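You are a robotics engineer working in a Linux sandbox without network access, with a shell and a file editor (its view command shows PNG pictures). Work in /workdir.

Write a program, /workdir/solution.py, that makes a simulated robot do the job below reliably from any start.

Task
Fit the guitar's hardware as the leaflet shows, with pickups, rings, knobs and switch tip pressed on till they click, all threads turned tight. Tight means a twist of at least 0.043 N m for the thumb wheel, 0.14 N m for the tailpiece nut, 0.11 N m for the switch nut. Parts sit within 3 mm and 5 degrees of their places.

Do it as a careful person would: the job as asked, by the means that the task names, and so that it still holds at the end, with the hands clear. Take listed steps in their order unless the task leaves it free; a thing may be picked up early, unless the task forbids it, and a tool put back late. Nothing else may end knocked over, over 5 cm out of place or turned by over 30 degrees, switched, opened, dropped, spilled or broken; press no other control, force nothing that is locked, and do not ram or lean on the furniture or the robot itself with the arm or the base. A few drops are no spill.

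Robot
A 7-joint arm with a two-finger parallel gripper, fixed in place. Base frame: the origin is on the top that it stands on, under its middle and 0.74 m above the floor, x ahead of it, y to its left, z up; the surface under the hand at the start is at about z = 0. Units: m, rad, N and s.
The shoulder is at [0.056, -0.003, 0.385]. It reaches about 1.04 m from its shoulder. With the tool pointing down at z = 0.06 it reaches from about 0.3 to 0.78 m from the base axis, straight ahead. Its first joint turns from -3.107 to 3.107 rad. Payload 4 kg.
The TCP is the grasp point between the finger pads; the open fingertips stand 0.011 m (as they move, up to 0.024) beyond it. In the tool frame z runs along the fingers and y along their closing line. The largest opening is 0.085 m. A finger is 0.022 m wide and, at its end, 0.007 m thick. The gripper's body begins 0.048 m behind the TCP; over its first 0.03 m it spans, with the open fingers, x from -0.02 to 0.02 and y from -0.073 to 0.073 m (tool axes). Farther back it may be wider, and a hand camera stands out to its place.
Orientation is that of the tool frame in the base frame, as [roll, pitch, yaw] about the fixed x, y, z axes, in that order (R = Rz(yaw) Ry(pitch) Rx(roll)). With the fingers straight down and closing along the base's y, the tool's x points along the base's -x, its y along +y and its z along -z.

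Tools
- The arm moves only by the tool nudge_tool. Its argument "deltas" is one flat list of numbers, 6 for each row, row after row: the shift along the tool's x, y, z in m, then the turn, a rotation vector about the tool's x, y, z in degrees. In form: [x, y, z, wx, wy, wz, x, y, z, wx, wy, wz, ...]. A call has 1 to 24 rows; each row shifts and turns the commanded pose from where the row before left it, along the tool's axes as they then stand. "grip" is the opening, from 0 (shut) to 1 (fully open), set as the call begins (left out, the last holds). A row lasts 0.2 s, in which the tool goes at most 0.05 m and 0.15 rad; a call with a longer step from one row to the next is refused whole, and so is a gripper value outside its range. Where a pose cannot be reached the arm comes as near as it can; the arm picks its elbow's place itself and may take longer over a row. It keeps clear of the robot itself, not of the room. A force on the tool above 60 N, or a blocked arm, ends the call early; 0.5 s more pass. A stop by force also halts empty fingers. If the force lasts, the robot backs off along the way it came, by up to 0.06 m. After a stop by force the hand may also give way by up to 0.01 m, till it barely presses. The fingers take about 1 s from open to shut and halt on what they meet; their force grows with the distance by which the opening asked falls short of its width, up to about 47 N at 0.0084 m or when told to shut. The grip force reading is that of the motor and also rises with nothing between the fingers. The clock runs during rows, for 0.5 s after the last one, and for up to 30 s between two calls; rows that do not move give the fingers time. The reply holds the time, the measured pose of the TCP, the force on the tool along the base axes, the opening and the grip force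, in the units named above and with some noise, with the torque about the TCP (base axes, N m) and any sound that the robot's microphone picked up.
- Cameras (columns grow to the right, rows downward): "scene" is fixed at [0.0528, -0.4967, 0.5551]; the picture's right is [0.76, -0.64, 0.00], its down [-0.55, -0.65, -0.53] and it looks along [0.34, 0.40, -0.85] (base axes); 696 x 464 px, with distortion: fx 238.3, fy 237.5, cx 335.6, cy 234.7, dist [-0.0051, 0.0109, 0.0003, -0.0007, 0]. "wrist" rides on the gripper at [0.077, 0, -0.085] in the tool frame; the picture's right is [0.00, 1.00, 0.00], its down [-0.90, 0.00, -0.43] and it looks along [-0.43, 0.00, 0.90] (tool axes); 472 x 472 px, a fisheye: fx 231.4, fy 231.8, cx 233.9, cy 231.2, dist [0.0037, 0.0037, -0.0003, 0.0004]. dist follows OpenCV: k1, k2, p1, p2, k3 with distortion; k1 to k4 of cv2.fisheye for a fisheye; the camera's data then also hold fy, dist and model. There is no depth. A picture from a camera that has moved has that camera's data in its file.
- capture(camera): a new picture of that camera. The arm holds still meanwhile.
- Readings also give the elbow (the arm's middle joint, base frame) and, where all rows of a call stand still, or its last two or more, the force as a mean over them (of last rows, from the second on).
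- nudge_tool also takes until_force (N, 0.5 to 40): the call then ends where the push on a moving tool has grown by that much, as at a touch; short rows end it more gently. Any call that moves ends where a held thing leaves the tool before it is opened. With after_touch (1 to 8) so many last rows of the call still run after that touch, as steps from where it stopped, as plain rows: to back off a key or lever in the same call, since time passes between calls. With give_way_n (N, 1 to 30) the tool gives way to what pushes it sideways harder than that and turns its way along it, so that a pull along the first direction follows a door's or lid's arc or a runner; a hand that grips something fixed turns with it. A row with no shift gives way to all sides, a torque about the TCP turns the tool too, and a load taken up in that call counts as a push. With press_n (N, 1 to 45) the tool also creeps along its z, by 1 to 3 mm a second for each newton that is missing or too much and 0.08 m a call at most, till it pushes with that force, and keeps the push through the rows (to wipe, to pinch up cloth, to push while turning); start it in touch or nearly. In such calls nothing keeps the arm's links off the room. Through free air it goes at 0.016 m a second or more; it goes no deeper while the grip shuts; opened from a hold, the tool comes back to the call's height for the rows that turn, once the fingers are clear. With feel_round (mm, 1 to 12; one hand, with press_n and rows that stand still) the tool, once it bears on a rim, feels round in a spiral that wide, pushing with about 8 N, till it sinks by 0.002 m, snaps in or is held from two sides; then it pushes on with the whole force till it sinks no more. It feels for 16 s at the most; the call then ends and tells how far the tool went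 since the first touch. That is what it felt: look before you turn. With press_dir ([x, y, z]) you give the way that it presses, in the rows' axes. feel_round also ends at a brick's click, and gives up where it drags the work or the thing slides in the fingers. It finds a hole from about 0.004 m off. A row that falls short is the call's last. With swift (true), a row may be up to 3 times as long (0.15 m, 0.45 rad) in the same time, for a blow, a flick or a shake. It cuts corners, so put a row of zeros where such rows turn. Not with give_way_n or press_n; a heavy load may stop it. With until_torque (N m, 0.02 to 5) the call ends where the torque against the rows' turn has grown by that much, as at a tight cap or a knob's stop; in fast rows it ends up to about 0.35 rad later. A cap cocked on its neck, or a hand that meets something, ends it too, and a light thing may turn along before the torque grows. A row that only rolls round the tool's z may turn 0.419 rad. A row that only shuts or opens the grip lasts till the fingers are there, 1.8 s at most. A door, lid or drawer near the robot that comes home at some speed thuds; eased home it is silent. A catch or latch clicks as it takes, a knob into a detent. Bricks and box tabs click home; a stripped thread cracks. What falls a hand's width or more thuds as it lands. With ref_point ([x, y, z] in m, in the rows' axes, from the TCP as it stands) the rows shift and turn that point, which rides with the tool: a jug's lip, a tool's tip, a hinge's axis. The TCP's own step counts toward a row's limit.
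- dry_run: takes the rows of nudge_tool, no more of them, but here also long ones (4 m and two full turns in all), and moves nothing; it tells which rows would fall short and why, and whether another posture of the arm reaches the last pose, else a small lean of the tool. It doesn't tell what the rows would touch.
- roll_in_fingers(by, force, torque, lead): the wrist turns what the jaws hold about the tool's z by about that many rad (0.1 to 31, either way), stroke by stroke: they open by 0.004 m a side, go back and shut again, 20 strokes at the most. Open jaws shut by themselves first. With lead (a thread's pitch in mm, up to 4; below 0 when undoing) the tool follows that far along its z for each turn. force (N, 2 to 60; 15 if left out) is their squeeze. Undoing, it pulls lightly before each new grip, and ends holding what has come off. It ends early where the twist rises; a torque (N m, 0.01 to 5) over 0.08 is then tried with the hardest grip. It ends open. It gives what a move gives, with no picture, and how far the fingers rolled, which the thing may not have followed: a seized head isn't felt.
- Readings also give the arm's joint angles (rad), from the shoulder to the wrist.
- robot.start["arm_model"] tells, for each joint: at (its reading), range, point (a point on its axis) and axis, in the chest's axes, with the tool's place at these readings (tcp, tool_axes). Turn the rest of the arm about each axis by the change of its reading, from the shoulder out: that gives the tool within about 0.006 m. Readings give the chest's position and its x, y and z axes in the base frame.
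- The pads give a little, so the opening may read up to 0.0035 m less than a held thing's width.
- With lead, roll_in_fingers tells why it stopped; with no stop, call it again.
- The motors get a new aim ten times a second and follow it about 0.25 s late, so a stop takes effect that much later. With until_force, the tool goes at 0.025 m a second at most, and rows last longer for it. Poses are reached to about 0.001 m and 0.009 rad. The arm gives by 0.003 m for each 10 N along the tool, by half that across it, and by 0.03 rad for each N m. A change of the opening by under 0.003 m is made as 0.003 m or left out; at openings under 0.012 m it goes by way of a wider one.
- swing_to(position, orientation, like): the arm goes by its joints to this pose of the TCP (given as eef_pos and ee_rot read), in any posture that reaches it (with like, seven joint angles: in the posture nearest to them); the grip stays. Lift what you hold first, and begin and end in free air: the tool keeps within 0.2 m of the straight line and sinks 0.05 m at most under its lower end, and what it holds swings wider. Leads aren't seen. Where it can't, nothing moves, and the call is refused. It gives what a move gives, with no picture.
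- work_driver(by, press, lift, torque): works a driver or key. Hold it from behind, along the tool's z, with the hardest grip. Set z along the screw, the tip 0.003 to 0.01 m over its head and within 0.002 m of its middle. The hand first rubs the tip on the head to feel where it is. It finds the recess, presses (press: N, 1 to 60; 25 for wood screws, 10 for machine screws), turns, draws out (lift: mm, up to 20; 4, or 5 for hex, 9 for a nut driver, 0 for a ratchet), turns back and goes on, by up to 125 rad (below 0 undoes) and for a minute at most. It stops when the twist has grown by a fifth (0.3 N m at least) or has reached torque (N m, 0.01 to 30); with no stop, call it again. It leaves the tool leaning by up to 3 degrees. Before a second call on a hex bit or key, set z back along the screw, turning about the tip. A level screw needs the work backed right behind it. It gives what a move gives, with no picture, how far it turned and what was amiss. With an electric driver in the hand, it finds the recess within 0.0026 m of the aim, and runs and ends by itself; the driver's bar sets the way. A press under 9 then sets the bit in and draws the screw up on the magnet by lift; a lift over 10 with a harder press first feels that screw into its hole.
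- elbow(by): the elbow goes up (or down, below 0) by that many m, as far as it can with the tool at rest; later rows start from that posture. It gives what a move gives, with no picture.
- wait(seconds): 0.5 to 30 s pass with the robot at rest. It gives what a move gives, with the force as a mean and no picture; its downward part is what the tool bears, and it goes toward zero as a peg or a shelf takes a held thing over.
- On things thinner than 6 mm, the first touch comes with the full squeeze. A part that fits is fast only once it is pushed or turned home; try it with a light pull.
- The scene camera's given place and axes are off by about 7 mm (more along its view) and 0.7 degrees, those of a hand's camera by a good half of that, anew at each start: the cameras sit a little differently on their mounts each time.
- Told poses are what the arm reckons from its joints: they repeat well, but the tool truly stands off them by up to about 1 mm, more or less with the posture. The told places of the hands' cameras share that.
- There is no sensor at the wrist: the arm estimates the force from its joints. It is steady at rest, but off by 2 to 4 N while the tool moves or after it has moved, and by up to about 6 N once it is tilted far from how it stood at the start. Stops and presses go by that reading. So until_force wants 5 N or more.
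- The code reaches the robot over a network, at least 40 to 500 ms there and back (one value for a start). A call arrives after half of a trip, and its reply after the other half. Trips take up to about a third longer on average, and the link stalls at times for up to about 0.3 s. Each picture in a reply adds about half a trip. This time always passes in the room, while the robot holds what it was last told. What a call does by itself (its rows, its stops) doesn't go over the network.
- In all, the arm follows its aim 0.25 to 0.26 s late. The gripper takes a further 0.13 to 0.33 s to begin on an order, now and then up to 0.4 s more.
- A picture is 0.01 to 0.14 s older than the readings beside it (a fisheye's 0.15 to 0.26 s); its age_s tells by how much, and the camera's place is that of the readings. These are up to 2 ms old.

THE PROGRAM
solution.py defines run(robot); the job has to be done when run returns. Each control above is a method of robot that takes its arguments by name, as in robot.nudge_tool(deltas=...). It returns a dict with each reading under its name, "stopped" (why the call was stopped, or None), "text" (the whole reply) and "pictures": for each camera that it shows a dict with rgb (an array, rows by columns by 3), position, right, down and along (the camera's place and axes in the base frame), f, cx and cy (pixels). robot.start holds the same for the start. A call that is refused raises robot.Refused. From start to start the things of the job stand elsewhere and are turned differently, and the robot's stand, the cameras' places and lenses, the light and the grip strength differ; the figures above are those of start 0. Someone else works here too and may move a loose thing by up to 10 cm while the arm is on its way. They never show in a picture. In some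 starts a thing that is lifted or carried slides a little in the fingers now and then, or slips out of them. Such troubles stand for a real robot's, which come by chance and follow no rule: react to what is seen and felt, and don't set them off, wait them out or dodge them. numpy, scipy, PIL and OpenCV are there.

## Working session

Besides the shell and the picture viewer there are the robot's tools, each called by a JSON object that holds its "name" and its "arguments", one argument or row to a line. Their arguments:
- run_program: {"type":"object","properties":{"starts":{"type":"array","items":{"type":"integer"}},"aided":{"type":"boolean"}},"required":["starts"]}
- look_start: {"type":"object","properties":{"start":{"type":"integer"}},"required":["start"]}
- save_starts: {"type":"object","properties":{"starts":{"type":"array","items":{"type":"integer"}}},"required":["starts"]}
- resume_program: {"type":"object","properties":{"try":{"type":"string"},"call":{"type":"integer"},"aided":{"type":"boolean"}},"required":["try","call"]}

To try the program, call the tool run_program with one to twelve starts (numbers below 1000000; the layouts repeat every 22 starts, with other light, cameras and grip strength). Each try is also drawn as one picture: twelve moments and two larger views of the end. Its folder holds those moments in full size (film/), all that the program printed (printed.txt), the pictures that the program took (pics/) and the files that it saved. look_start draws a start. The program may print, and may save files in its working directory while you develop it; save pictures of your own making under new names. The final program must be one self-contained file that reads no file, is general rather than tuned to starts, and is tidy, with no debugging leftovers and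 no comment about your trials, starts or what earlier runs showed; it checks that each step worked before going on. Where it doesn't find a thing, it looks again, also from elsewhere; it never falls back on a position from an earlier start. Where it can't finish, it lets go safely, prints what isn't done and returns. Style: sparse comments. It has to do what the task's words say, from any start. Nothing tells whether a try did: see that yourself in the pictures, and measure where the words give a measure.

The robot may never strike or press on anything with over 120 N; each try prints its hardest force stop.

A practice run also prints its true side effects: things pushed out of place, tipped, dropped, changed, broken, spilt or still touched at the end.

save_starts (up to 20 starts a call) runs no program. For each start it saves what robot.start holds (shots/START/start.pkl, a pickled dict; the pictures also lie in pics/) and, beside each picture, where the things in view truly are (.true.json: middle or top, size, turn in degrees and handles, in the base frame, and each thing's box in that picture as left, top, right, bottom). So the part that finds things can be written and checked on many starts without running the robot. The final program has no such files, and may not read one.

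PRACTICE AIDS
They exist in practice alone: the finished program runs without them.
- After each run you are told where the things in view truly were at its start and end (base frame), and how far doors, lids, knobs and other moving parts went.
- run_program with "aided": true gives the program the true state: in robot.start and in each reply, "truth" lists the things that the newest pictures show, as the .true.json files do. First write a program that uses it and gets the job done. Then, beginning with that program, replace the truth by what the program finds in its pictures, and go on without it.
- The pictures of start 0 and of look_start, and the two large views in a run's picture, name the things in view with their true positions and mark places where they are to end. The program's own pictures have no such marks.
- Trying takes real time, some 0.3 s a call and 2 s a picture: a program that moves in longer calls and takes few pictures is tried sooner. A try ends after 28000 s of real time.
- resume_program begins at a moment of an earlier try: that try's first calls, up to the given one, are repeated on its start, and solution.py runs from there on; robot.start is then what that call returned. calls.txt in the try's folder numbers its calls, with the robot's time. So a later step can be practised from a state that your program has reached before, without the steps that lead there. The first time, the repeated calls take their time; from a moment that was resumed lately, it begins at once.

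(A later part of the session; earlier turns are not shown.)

```bash
cd /workdir && python3 - <<'E'
import json,glob,collections
for s in range(20):
    T={}
    for c in ['scene','wrist']:
        d=json.load(open(f'shots/{s}/pics/000_{c}.true.json'))
        for t in d['things']:
            T[(t['name'],tuple(t['centre']))]=t
        ex=[k for k in d if k not in('things','time_s')]
        if ex: print(ex)
    ab={'guitar bridge':'B','guitar tailpiece':'TP','switch plate':'SP','guitar pickup':'PU','pickup ring':'R','thumb wheel':'W','tailpiece nut':'TN','volume knob':'VK','tone knob':'TK','switch nut':'SN'}
    out=[]
    for (n,c),t in sorted(T.items()):
        out.append(f"{ab.get(n,n)}({c[0]*1000:.0f},{c[1]*1000:.0f},{c[2]*1000:.0f}|{t['yaw']:.0f}"+(f" T{t['tilt']}" if t['tilt'] else '')+')')
    print(s,' '.join(out))
E
```

```text
0 B(505,-92,6|169) PU(111,411,13|-80) PU(251,387,13|37) TP(483,-374,6|-3) R(320,-236,4|-20) R(403,-220,4|-2) SN(164,-350,16|-92 T28) SP(168,-285,18|90) TN(-16,-347,7|6) TN(22,-250,7|146) W(168,-235,19|-90) W(168,-185,19|-90) TK(254,-345,8|-55) TK(500,-203,8|-100) VK(71,-484,8|-124) VK(233,-185,8|-90)
1 B(505,-174,6|-14) PU(164,430,13|-82) PU(400,493,13|107) TP(472,-357,6|-1) R(398,-342,4|6) R(403,-170,4|-2) SN(168,-284,20|-102) SP(168,-235,18|90) TN(30,-324,7|-10) TN(106,-218,7|-175) W(168,-186,19|-87) W(168,-135,19|-90) TK(231,-212,8|-82) TK(327,-202,8|-92) VK(103,-448,8|-146) VK(233,-135,8|-90)
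2 B(496,-175,6|-21) PU(75,407,13|-34) PU(458,356,13|-156) TP(488,-431,6|172) R(318,-290,4|9) R(403,-270,4|-2) SN(168,-385,20|-90) SP(168,-335,18|90) TN(-43,-418,7|-20) TN(47,-465,7|57) W(157,-270,11|-84) W(168,-235,19|-90) TK(16,-291,8|-21) TK(253,-398,8|-84) VK(233,-235,8|-90) VK(245,-333,8|-123)
3 B(492,-248,6|-19) PU(41,271,13|-76) PU(240,359,13|57) TP(496,-455,6|158) R(320,-397,4|-20) R(403,-270,4|-2) SN(168,-385,20|-90) SP(168,-335,18|90) TN(52,-398,7|-161) TN(88,-281,7|94) W(168,-285,19|-90) W(172,-246,16|-84 T34) TK(162,-429,8|-63) TK(512,-340,8|-81) VK(23,-486,8|149) VK(231,-229,8|-105)
4 B(494,-168,6|2) PU(63,319,13|-46) PU(289,410,13|94) TP(499,-386,6|14) R(403,-220,4|-2) R(422,-357,4|12) SN(168,-335,20|-90) SP(168,-285,18|90) TN(43,-363,7|-81) TN(231,-348,7|-124) W(156,-233,15|-90 T32) W(168,-185,19|-90) TK(243,-292,8|-82) TK(499,-283,8|163) VK(64,-406,8|-157) VK(233,-185,8|-90)
5 B(502,-355,6|21) PU(154,129,13|47) PU(356,129,13|98) TP(490,-675,6|14) R(403,-470,4|-2) R(499,-484,4|-3) SN(168,-585,20|-90) SP(168,-535,18|90) TN(8,-602,7|-156) TN(48,-652,7|-83) W(168,-485,19|-90) W(168,-435,19|-90) TK(3,-514,8|-178) TK(247,-505,8|-52) VK(89,-732,8|-64) VK(233,-435,8|-90)
6 B(468,-180,6|1) PU(171,446,13|46) PU(282,525,13|113) TP(492,-425,6|6) R(291,-231,4|-8) R(403,-170,4|-2) SN(168,-285,20|-90) SP(168,-235,18|90) switch tip(3,-284,6|-17 T90) TN(-48,-213,7|43) TN(121,-248,7|62) W(154,-144,11|-90) W(168,-185,19|-90) TK(498,-16,8|28) VK(228,-248,8|-118) VK(509,-154,8|-175)
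7 B(505,-237,6|1) PU(190,330,13|-79) PU(283,330,13|72) TP(493,-507,6|164) R(272,-309,4|-16) R(403,-270,4|-2) SN(168,-385,20|-90) SP(168,-335,18|90) TN(5,-450,7|103) TN(100,-588,7|68) W(165,-270,15|-93 T26) W(168,-235,19|-90) TK(9,-235,8|-69) TK(345,-355,8|-103) VK(92,-300,8|-80) VK(492,-336,8|-81)
8 B(468,-380,6|1) PU(178,333,13|27) PU(363,309,13|11) TP(509,-322,6|175) R(-1,-525,4|-81) R(403,-370,4|-2) SN(168,-485,20|-90) SP(168,-435,18|90) TN(2,-467,7|-25) TN(95,-448,7|-25) W(168,-335,19|-90) W(181,-370,11|-90) TK(226,-427,8|-92) TK(298,-565,8|-84) VK(233,-335,8|-90) VK(295,-453,8|-77)
9 B(513,-86,6|-1) PU(163,302,13|-59) PU(267,341,13|45) TP(490,-424,6|-18) R(326,-436,4|-29) R(403,-270,4|-2) SN(168,-385,20|-90) SP(168,-335,18|90) switch tip(506,-203,6|-62 T90) TN(44,-473,7|91) TN(101,-532,7|-11) W(168,-285,19|-90) W(168,-235,19|-90) TK(101,-307,8|66) VK(233,-235,8|-90) VK(240,-330,8|-54)
10 B(485,-421,6|11) PU(273,411,13|133) PU(401,329,13|102) TP(505,-270,6|-16) R(357,-412,4|7) R(403,-270,4|-2) SN(168,-385,20|-90) SP(168,-335,18|90) switch tip(5,-524,6|122 T90) TN(38,-456,7|-17) TN(83,-258,7|12) W(155,-249,11|-94) W(168,-285,19|-90) TK(110,-433,8|-94) TK(267,-349,8|-60) VK(498,-147,8|-134)
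11 B(486,-222,6|-19) PU(295,394,13|120) PU(386,340,13|-176) TP(479,-423,6|2) R(321,-422,4|-24) R(403,-270,4|-2) SN(167,-384,20|-88) SP(168,-335,18|90) switch tip(493,-313,6|178 T90) TN(57,-255,7|-160) W(166,-251,11|-93) W(168,-285,19|-90) TK(5,-398,8|15) TK(82,-372,8|-142) VK(-10,-478,8|137) VK(233,-235,8|-90)
12 B(486,-218,6|3) PU(94,310,13|-87) PU(187,359,13|55) TP(480,-359,6|1) R(289,-330,4|-16) R(403,-220,4|-2) SN(168,-335,20|-90) SP(168,-285,18|90) switch tip(121,-425,6|82 T90) TN(-3,-304,7|45) TN(47,-385,7|-153) W(168,-235,19|-90) W(168,-185,19|-90) TK(-8,-220,8|-158) VK(1,-405,8|-49) VK(233,-185,8|-90)
13 B(498,-168,6|-28) PU(263,366,13|-51) PU(374,360,13|30) TP(503,-376,6|-8) R(359,-451,4|-12) R(403,-270,4|-2) SN(168,-385,20|-90) SP(168,-335,18|90) TN(-38,-283,7|76) TN(30,-397,7|37) W(168,-235,19|-90) W(180,-274,11|-86) TK(116,-307,8|-101) TK(331,-304,8|-110) VK(28,-560,8|37) VK(233,-235,8|-90)
14 B(491,-153,6|-18) PU(97,317,13|134) PU(286,416,13|19) TP(468,-410,6|-1) R(321,-316,4|19) R(403,-270,4|-2) SN(168,-385,20|-90) SP(168,-335,18|90) switch tip(78,-441,6|76 T90) TN(118,-470,7|-81) W(168,-285,19|-90) W(168,-235,19|-90) TK(127,-237,8|-89) TK(508,-482,8|165) VK(117,-301,8|-154) VK(481,-319,8|-8)
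15 B(481,-233,6|1) guitar leaflet(629,-284,133|-90) PU(207,368,13|-88) TP(493,-410,6|15) R(319,-360,4|0) R(403,-220,4|-2) SN(168,-335,20|-90) SP(168,-285,18|90) switch tip(233,-397,10|-97) TN(66,-353,7|35) TN(105,-466,7|-92) W(168,-235,19|-90) W(168,-185,19|-90) TK(7,-207,8|-176) TK(240,-224,8|-77) VK(490,-140,8|-154)
16 B(490,-204,6|-162) PU(294,370,13|48) PU(379,450,13|90) TP(485,-386,6|2) R(322,-278,4|-10) R(403,-220,4|-2) SN(168,-335,20|-90) SP(168,-285,18|90) switch tip(108,-413,6|-118 T90) TN(28,-426,7|-54) W(168,-235,19|-90) W(168,-185,19|-90) TK(-4,-376,8|74) TK(105,-229,8|-170) VK(252,-265,8|-98) VK(483,-94,8|127)
17 B(489,-209,6|19) guitar leaflet(627,-257,133|-90) PU(34,323,13|16) PU(161,432,13|58) TP(482,-349,6|-2) R(370,-327,4|11) R(403,-170,4|-2) SN(168,-285,20|-90) SP(168,-235,18|90) TN(110,-220,7|-19) TN(113,-345,7|170) W(168,-185,19|-90) W(173,-150,11|-86) TK(65,-321,8|-64) VK(86,-454,8|-57) VK(233,-135,8|-90)
18 B(493,-182,6|-144) PU(248,450,13|29) PU(373,427,13|-147) TP(489,-324,6|171) R(299,-355,4|-4) R(403,-170,4|-2) SN(168,-285,20|-90) SP(168,-235,18|90) switch tip(123,-284,6|23 T90) TN(14,-444,7|15) TN(43,-267,7|-109) W(154,-192,11|-90) W(180,-137,16|-95 T32) TK(90,-208,8|-65) VK(40,-400,8|-145) VK(233,-135,8|-90)
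19 B(496,-371,6|12) PU(78,267,13|92) PU(307,265,13|-98) TP(483,-505,6|-4) R(308,-489,4|-7) R(403,-370,4|-2) SN(167,-485,20|-95) SP(168,-435,18|90) TN(13,-629,7|64) TN(30,-455,7|81) W(168,-335,19|-90) W(171,-371,15|-79 T28) TK(217,-538,8|-74) TK(492,-207,8|35) VK(50,-583,8|50) VK(302,-363,8|-106)
```

```bash
mkdir -p /workdir/dev && cd /workdir && cat > dev/base.py <<'E'
import math, time, pickle, json
import numpy as np, cv2
from scipy.spatial.transform import Rotation as Rot

def rpy(r): return Rot.from_euler('xyz', r).as_matrix()
def down(yaw, pitch=0.0):
    """yaw 0: camera on the -x side. pitch > 0 leans the fingers away from the camera."""
    return Rot.from_euler('z', yaw).as_matrix() @ np.diag([-1., 1., -1.]) @ Rot.from_euler('y', -pitch).as_matrix()

class Arm:
    def __init__(s, robot):
        s.r = robot; s.take(robot.start); s.n = 0
    def take(s, rep):
        s.rep = rep
        if 'eef_pos' in rep:
            s.p = np.array(rep['eef_pos']); s.R = rpy(rep['ee_rot'])
        return rep
    def rows(s, p0, R0, p1, R1, step=0.04, turn=0.14):
        rv = Rot.from_matrix(R0.T @ R1).as_rotvec()
        n = max(1, math.ceil(np.linalg.norm(p1 - p0) / step), math.ceil(np.linalg.norm(rv) / turn))
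        out = []; R = R0
        for i in range(n):
            out.append(list(R.T @ (p1 - p0) / n) + list(np.degrees(rv / n)))
            R = R @ Rot.from_rotvec(rv / n).as_matrix()
        return out
    def go(s, p, R=None, step=0.04, turn=0.14, **kw):
        R = s.R if R is None else R
        rows = s.rows(s.p, s.R, np.array(p, float), R, step, turn)
        for i in range(0, len(rows), 24):
            rep = s.take(s.r.nudge_tool(deltas=[float(v) for r in rows[i:i + 24] for v in r], **kw))
            if rep['stopped']: print('STOP', rep['stopped']); break
        return rep
    def shot(s, name, cam='wrist'):
        rep = s.take(s.r.capture(camera=cam))
        pickle.dump(rep, open(name + '.pkl', 'wb'))
        return rep
E
cat dev/base.py > solution.py; cat >> solution.py <<'E'

def run(robot):
    a = Arm(robot)
    print({k: v for k, v in robot.start.items() if k == 'truth'})
    rep = a.go([0.40, -0.25, 0.30], down(0)); print(rep['text']); print(rep.keys(), rep['pictures'].keys())
    rep = a.shot('a0'); print(rep['text'], rep.keys())
    for i, (p, R) in enumerate([([0.56, -0.30, 0.24], down(0, 0.35)), ([0.56, -0.18, 0.24], down(0, 0.35)), ([0.56, -0.42, 0.24], down(0, 0.35)),
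                    ([0.56, 0.20, 0.24], down(0, 0.35)),
                    ([0.36, 0.10, 0.22], down(0)), ([0.36, 0.18, 0.12], down(0)),  ([0.36, 0.03, 0.12], down(0)),
                    ([0.22, -0.25, 0.08], down(0))]):
        if i == 7: a.go([0.3, -0.25, 0.2], down(0))
        rep = a.go(p, R); print(rep['text'])
        rep = a.shot('b%d' % i)
        print(rep.get('truth'))
E
```

```text
(no output)
```

{"name": "run_program", "arguments": {
  "starts": [0],
  "aided": true
}}

```text
start 0: the program ran to its end; ended at 27 s after 19 calls; force stops 0; side effects: none; picture: runs/004_start0/film.png
truly, at the start (base frame, m): guitar bridge middle [0.505, -0.092, 0.006], turned 169.0 degrees; guitar tailpiece middle [0.483, -0.374, 0.006], turned -3.0 degrees; switch plate middle [0.168, -0.285, 0.018], turned 90.0 degrees; guitar pickup middle [0.111, 0.411, 0.013], turned -80.0 degrees; pickup ring middle [0.403, -0.22, 0.004], turned -2.0 degrees; guitar pickup middle [0.251, 0.387, 0.013], turned 37.0 degrees; pickup ring middle [0.32, -0.236, 0.004], turned -20.0 degrees; thumb wheel middle [0.168, -0.185, 0.019], turned -90.0 degrees; tailpiece nut middle [0.022, -0.25, 0.007], turned 146.0 degrees; thumb wheel middle [0.168, -0.235, 0.019], turned -90.0 degrees; tailpiece nut middle [-0.016, -0.347, 0.007], turned 6.0 degrees; volume knob middle [0.233, -0.185, 0.008], turned -90.0 degrees; volume knob middle [0.071, -0.484, 0.008], turned -124.0 degrees; tone knob middle [0.5, -0.203, 0.008], turned -100.0 degrees; tone knob middle [0.254, -0.345, 0.008], turned -55.0 degrees; switch nut middle [0.164, -0.35, 0.016], turned -92.0 degrees
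truly, at the end (base frame, m): guitar bridge middle [0.505, -0.092, 0.006], turned 169.0 degrees; guitar tailpiece middle [0.483, -0.374, 0.006], turned -3.0 degrees; switch plate middle [0.168, -0.285, 0.018], turned 90.0 degrees; pickup ring middle [0.403, -0.22, 0.004], turned -2.0 degrees; guitar pickup middle [0.251, 0.387, 0.013], turned 37.0 degrees; pickup ring middle [0.32, -0.236, 0.004], turned -20.0 degrees; thumb wheel middle [0.168, -0.185, 0.019], turned -90.0 degrees; tailpiece nut middle [0.022, -0.25, 0.007], turned 146.0 degrees; thumb wheel middle [0.168, -0.235, 0.019], turned -90.0 degrees; tailpiece nut middle [-0.016, -0.347, 0.007], turned 6.0 degrees; volume knob middle [0.233, -0.185, 0.008], turned -90.0 degrees; volume knob middle [0.071, -0.484, 0.008], turned -124.0 degrees; tone knob middle [0.5, -0.203, 0.008], turned -100.0 degrees; tone knob middle [0.254, -0.345, 0.008], turned -55.0 degrees; switch nut middle [0.164, -0.35, 0.016], turned -92.0 degrees; switch tip middle [0.105, -0.296, 0.006], turned -71.0 degrees
-0.838]
elbow: [0.265, -0.196, 0.6959]
joints allow a turn about the tool's z of: [2.269, -6.283]
chest position: [0.0001, -0.0001, 0.3847]
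chest axes: [[1.0, -0.0001, 0.0], [0.0001, 1.0, 0.0], [0.0, 0.0, 1.0]]
[{'name': 'guitar bridge', 'centre': [0.505, -0.092, 0.006], 'size': [0.014, 0.088, 0.012], 'yaw': 169.0, 'tilt': 0, 'foot_top_z': [0.0, 0.012]}, {'name': 'guitar tailpiece', 'centre': [0.483, -0.374, 0.006], 'size': [0.018, 0.102, 0.012], 'yaw': -3.0, 'tilt': 0, 'foot_top_z': [0.0, 0.012]}, {'name': 'switch plate', 'centre': [0.168, -0.285, 0.018], 'size': [0.036, 0.036, 0.004], 'yaw': 90.0, 'tilt': 0, 'foot_top_z': [0.016, 0.02]}, {'name': 'pickup ring', 'centre': [0.403, -0.22, 0.004], 'size': [0.047, 0.09, 0.008], 'yaw': -2.0, 'tilt': 0, 'foot_top_z': [0.0, 0.008]}, {'name': 'guitar pickup', 'centre': [0.251, 0.387, 0.013], 'size': [0.038, 0.07, 0.026], 'yaw': 37.0, 'tilt': 0, 'foot_top_z': [0.0, 0.026]}, {'name': 'pickup ring', 'centre': [0.32, -0.236, 0.004], 'size': [0.047, 0.09, 0.008], 'yaw': -20.0, 'tilt': 0, 'foot_top_z': [0.0, 0.008]}, {'name': 'thumb wheel', 'centre': [0.168, -0.185, 0.019], 'size': [0.019, 0.019, 0.006], 'yaw': -90.0, 'tilt': 0, 'foot_top_z': [0.016, 0.022]}, {'name': 'tailpiece nut', 'centre': [0.022, -0.25, 0.007], 'size': [0.02, 0.02, 0.013], 'yaw': 146.0, 'tilt': 0, 'foot_top_z': [0.0, 0.013]}, {'name': 'thumb wheel', 'centre': [0.168, -0.235, 0.019], 'size': [0.019, 0.019, 0.006], 'yaw': -90.0, 'tilt': 0, 'foot_top_z': [0.016, 0.022]}, {'name': 'tailpiece nut', 'centre': [-0.016, -0.347, 0.007], 'size': [0.02, 0.02, 0.013], 'yaw': 6.0, 'tilt': 0, 'foot_top_z': [0.0, 0.013]}, {'name': 'volume knob', 'centre': [0.233, -0.185, 0.008], 'size': [0.025, 0.025, 0.016], 'yaw': -90.0, 'tilt': 0, 'foot_top_z': [0.0, 0.016]}, {'name': 'volume knob', 'centre': [0.071, -0.484, 0.008], 'size': [0.025, 0.025, 0.016], 'yaw': -124.0, 'tilt': 0, 'foot_top_z': [0.0, 0.016]}, {'name':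 'tone knob', 'centre': [0.5, -0.203, 0.008], 'size': [0.025, 0.025, 0.016], 'yaw': -100.0, 'tilt': 0, 'foot_top_z': [0.0, 0.016]}, {'name': 'tone knob', 'centre': [0.254, -0.345, 0.008], 'size': [0.025, 0.025, 0.016], 'yaw': -55.0, 'tilt': 0, 'foot_top_z': [0.0, 0.016]}, {'name': 'switch nut', 'centre': [0.164, -0.35, 0.016], 'size': [0.021, 0.021, 0.008], 'yaw': -92.0, 'tilt': 28, 'foot_top_z': [0.007, 0.026]}, {'name': 'switch tip', 'centre': [0.105, -0.296, 0.006], 'size': [0.012, 0.012, 0.019], 'yaw': -71.0, 'tilt': 90, 'foot_top_z': [0.0, 0.012]}]
```

```bash
cd /workdir && ls runs/004_start0 runs/004_start0/*/ | head -80; cat runs/004_start0/calls.txt | cut -c1-200 | head; cut -c1-250 runs/004_start0/printed.txt | head -50
```

```text
runs/004_start0:
a0.pkl
b0.pkl
b1.pkl
b2.pkl
b3.pkl
b4.pkl
b5.pkl
b6.pkl
b7.pkl
calls.txt
film
film.png
pics
printed.txt
solution.py

runs/004_start0/film/:
00_0s.png
01_0s.png
02_5s.png
03_5s.png
04_14s.png
05_14s.png
06_19s.png
07_19s.png
08_25s.png
09_25s.png
10_27s.png
11_27s.png

runs/004_start0/pics/:
000_scene.json
000_scene.png
000_wrist.json
000_wrist.png
002_wrist.json
002_wrist.png
005_wrist.json
005_wrist.png
007_wrist.json
007_wrist.png
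009_wrist.json
009_wrist.png
012_wrist.json
012_wrist.png
014_wrist.json
014_wrist.png
016_wrist.json
016_wrist.png
019_wrist.json
019_wrist.png
023_wrist.json
023_wrist.png
1 2.4 s nudge_tool
2 2.6 s capture
3 5.1 s nudge_tool
4 5.3 s capture
5 7.0 s nudge_tool
6 7.2 s capture
7 9.4 s nudge_tool
8 9.6 s capture
9 14.3 s nudge_tool
10 14.5 s capture
{'truth': [{'name': 'guitar bridge', 'centre': [0.505, -0.092, 0.006], 'size': [0.014, 0.088, 0.012], 'yaw': 169.0, 'tilt': 0, 'foot_top_z': [0.0, 0.012]}, {'name': 'guitar tailpiece', 'centre': [0.483, -0.374, 0.006], 'size': [0.018, 0.102, 0.012], 
time: 2.4
eef_pos: [0.3998, -0.2501, 0.3003]
ee_rot: [-3.14, 0.0, -3.142]
contact_force: [-4.2, 1.6, 0.4]
torque: [-0.35, -0.56, -0.1]
opening: 0.085
finger_force: 0.2
joint angles: [-0.627, 0.377, 0.014, 1.751, -0.005, 1.012, -2.499]
elbow: [0.182, -0.0953, 0.776]
joints allow a turn about the tool's z of: [1.745, -6.283]
chest position: [0.0001, -0.0001, 0.3847]
chest axes: [[1.0, 0.0, 0.0], [0.0, 1.0, 0.0], [0.0, 0.0, 1.0]]
dict_keys(['stopped', 'text', 'time', 'eef_pos', 'ee_rot', 'contact_force', 'torque', 'opening', 'finger_force', 'joint angles', 'elbow', "joints allow a turn about the tool's z of", 'chest position', 'chest axes', 'truth', 'pictures']) dict_keys([])
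taken dict_keys(['stopped', 'text', 'taken', 'truth', 'pictures'])
time: 5.1
eef_pos: [0.5597, -0.3002, 0.2401]
ee_rot: [-3.141, 0.351, 3.138]
contact_force: [-0.4, 2.2, 0.3]
torque: [-0.39, 0.18, -0.13]
opening: 0.085
finger_force: 0.0
joint angles: [-0.733, 0.635, -0.124, 1.604, -0.225, 0.634, -2.339]
elbow: [0.242, -0.1709, 0.7239]
joints allow a turn about the tool's z of: [1.222, -6.283]
chest position: [0.0001, -0.0001, 0.3847]
chest axes: [[1.0, 0.0, 0.0], [0.0, 1.0, 0.0], [0.0, 0.0, 1.0]]
[{'name': 'guitar bridge', 'centre': [0.505, -0.092, 0.006], 'size': [0.014, 0.088, 0.012], 'yaw': 169.0, 'tilt': 0, 'foot_top_z': [0.0, 0.012]}, {'name': 'guitar tailpiece', 'centre': [0.483, -0.374, 0.006], 'size': [0.018, 0.102, 0.012], 'yaw': -3.
time: 7.0
eef_pos: [0.5597, -0.1791, 0.2402]
ee_rot: [-3.141, 0.351, -3.138]
contact_force: [-1.2, 1.4, 2.1]
torque: [-0.23, -0.06, -0.21]
opening: 0.085
finger_force: 0.0
joint angles: [-0.492, 0.52, -0.087, 1.827, -0.215, 0.485, -2.539]
elbow: [0.2409, -0.104, 0.7501]
joints allow a turn about the tool's z of: [1.222, -6.283]
chest position: [0.0001, -0.0001, 0.3847]
chest axes: [[1.0, 0.0001, 0.0], [-0.0001, 1.0, 0.0], [0.0, 0.0, 1.0]]
[{'name': 'guitar bridge', 'centre': [0.505, -0.092, 0.006], 'size': [0.014, 0.088, 0.012], 'yaw': 169.0, 'tilt': 0, 'foot_top_z': [0.0, 0.012]}, {'name': 'guitar tailpiece', 'centre': [0.483, -0.374, 0.006], 'size': [0.018, 0.102, 0.012], 'yaw': -3.
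time: 9.4
eef_pos: [0.5599, -0.4206, 0.2388]
ee_rot: [3.137, 0.349, -3.138]
contact_force: [-1.9, 2.6, -0.4]
torque: [-0.55, 0.15, -0.23]
opening: 0.085
finger_force: 0.0
joint angles: [-0.899, 0.805, -0.147, 1.264, -0.199, 0.848, -2.215]
elbow: [0.2438, -0.24, 0.6769]
```

```bash
cd /workdir && cat > dev/cam.py <<'E'
import numpy as np, cv2, pickle, json
class Cam:
    def __init__(s, p):
        s.rgb = p.get('rgb'); s.o = np.array(p['position'], float)
        s.A = np.array([p['right'], p['down'], p['along']], float)
        s.f, s.fy, s.cx, s.cy = p['f'], p.get('fy', p['f']), p['cx'], p['cy']
        s.k = np.array(p.get('dist', [0]*5), float); s.fish = p.get('model') == 'fisheye'
    def px(s, P):
        q = (np.asarray(P, float) - s.o) @ s.A.T
        if s.fish:
            r = np.hypot(q[..., 0], q[..., 1]) + 1e-12; t = np.arctan2(r, q[..., 2]); t2 = t * t
            d = t * (1 + t2 * (s.k[0] + t2 * (s.k[1] + t2 * (s.k[2] + t2 * s.k[3])))) / r
            x, y = q[..., 0] * d, q[..., 1] * d
        else:
            x, y = q[..., 0] / q[..., 2], q[..., 1] / q[..., 2]; r2 = x * x + y * y; k = s.k
            g = 1 + r2 * (k[0] + r2 * (k[1] + r2 * k[4]))
            x, y = x * g + 2 * k[2] * x * y + k[3] * (r2 + 2 * x * x), y * g + k[2] * (r2 + 2 * y * y) + 2 * k[3] * x * y
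        return np.stack([s.f * x + s.cx, s.fy * y + s.cy], -1)
    def ray(s, uv):
        uv = np.asarray(uv, float); x = (uv[..., 0] - s.cx) / s.f; y = (uv[..., 1] - s.cy) / s.fy
        if s.fish:
            d = np.hypot(x, y) + 1e-12; t = d.copy()
            for _ in range(6):
                t2 = t * t; t = d / (1 + t2 * (s.k[0] + t2 * (s.k[1] + t2 * (s.k[2] + t2 * s.k[3]))))
            q = np.stack([x / d * np.sin(t), y / d * np.sin(t), np.cos(t)], -1)
        else:
            q = np.stack([x, y, np.ones_like(x)], -1); q /= np.linalg.norm(q, axis=-1, keepdims=True)
        return q @ s.A
    def hit(s, uv, z):
        d = s.ray(uv); return s.o + d * ((z - s.o[2]) / d[..., 2])[..., None]
    def plane(s, c, u, v, w, h, res):
        g = np.array(c) + (np.arange(w) - (w - 1) / 2)[None, :, None] * res * np.array(u) + (np.arange(h) - (h - 1) / 2)[:, None, None] * res * np.array(v)
        m = s.px(g).astype(np.float32)
        return cv2.remap(s.rgb, m[..., 0], m[..., 1], cv2.INTER_CUBIC)
def load(f, cam='wrist'):
    if f.endswith('.pkl'): return Cam(pickle.load(open(f, 'rb'))['pictures'][cam])
    p = json.load(open(f[:-4] + '.json')); p['rgb'] = cv2.imread(f)[:, :, ::-1].copy(); return Cam(p)
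def save(f, im): cv2.imwrite(f, np.ascontiguousarray(im[:, :, ::-1]))
def sheet(ims, n):
    ims = list(ims); h = max(i.shape[0] for i in ims); w = max(i.shape[1] for i in ims)
    ims = [np.pad(i, ((0, h - i.shape[0]), (0, w - i.shape[1]), (0, 0))) for i in ims]
    while len(ims) % n: ims.append(np.zeros_like(ims[0]))
    return np.vstack([np.hstack(ims[i:i + n]) for i in range(0, len(ims), n)])
E
cd dev && python3 - <<'E'
from cam import *
ims=[cv2.resize(load(f'../runs/004_start0/b{i}.pkl').rgb[::-1,::-1],None,fx=1.9,fy=1.9,interpolation=cv2.INTER_CUBIC) for i in range(4)]
save('../tmp/a.png',sheet(ims,2))
ims=[cv2.resize(load(f'../runs/004_start0/b{i}.pkl').rgb,None,fx=1.9,fy=1.9,interpolation=cv2.INTER_CUBIC) for i in range(4,8)]
save('../tmp/b.png',sheet(ims,2))
E
```

```text
(no output)
```

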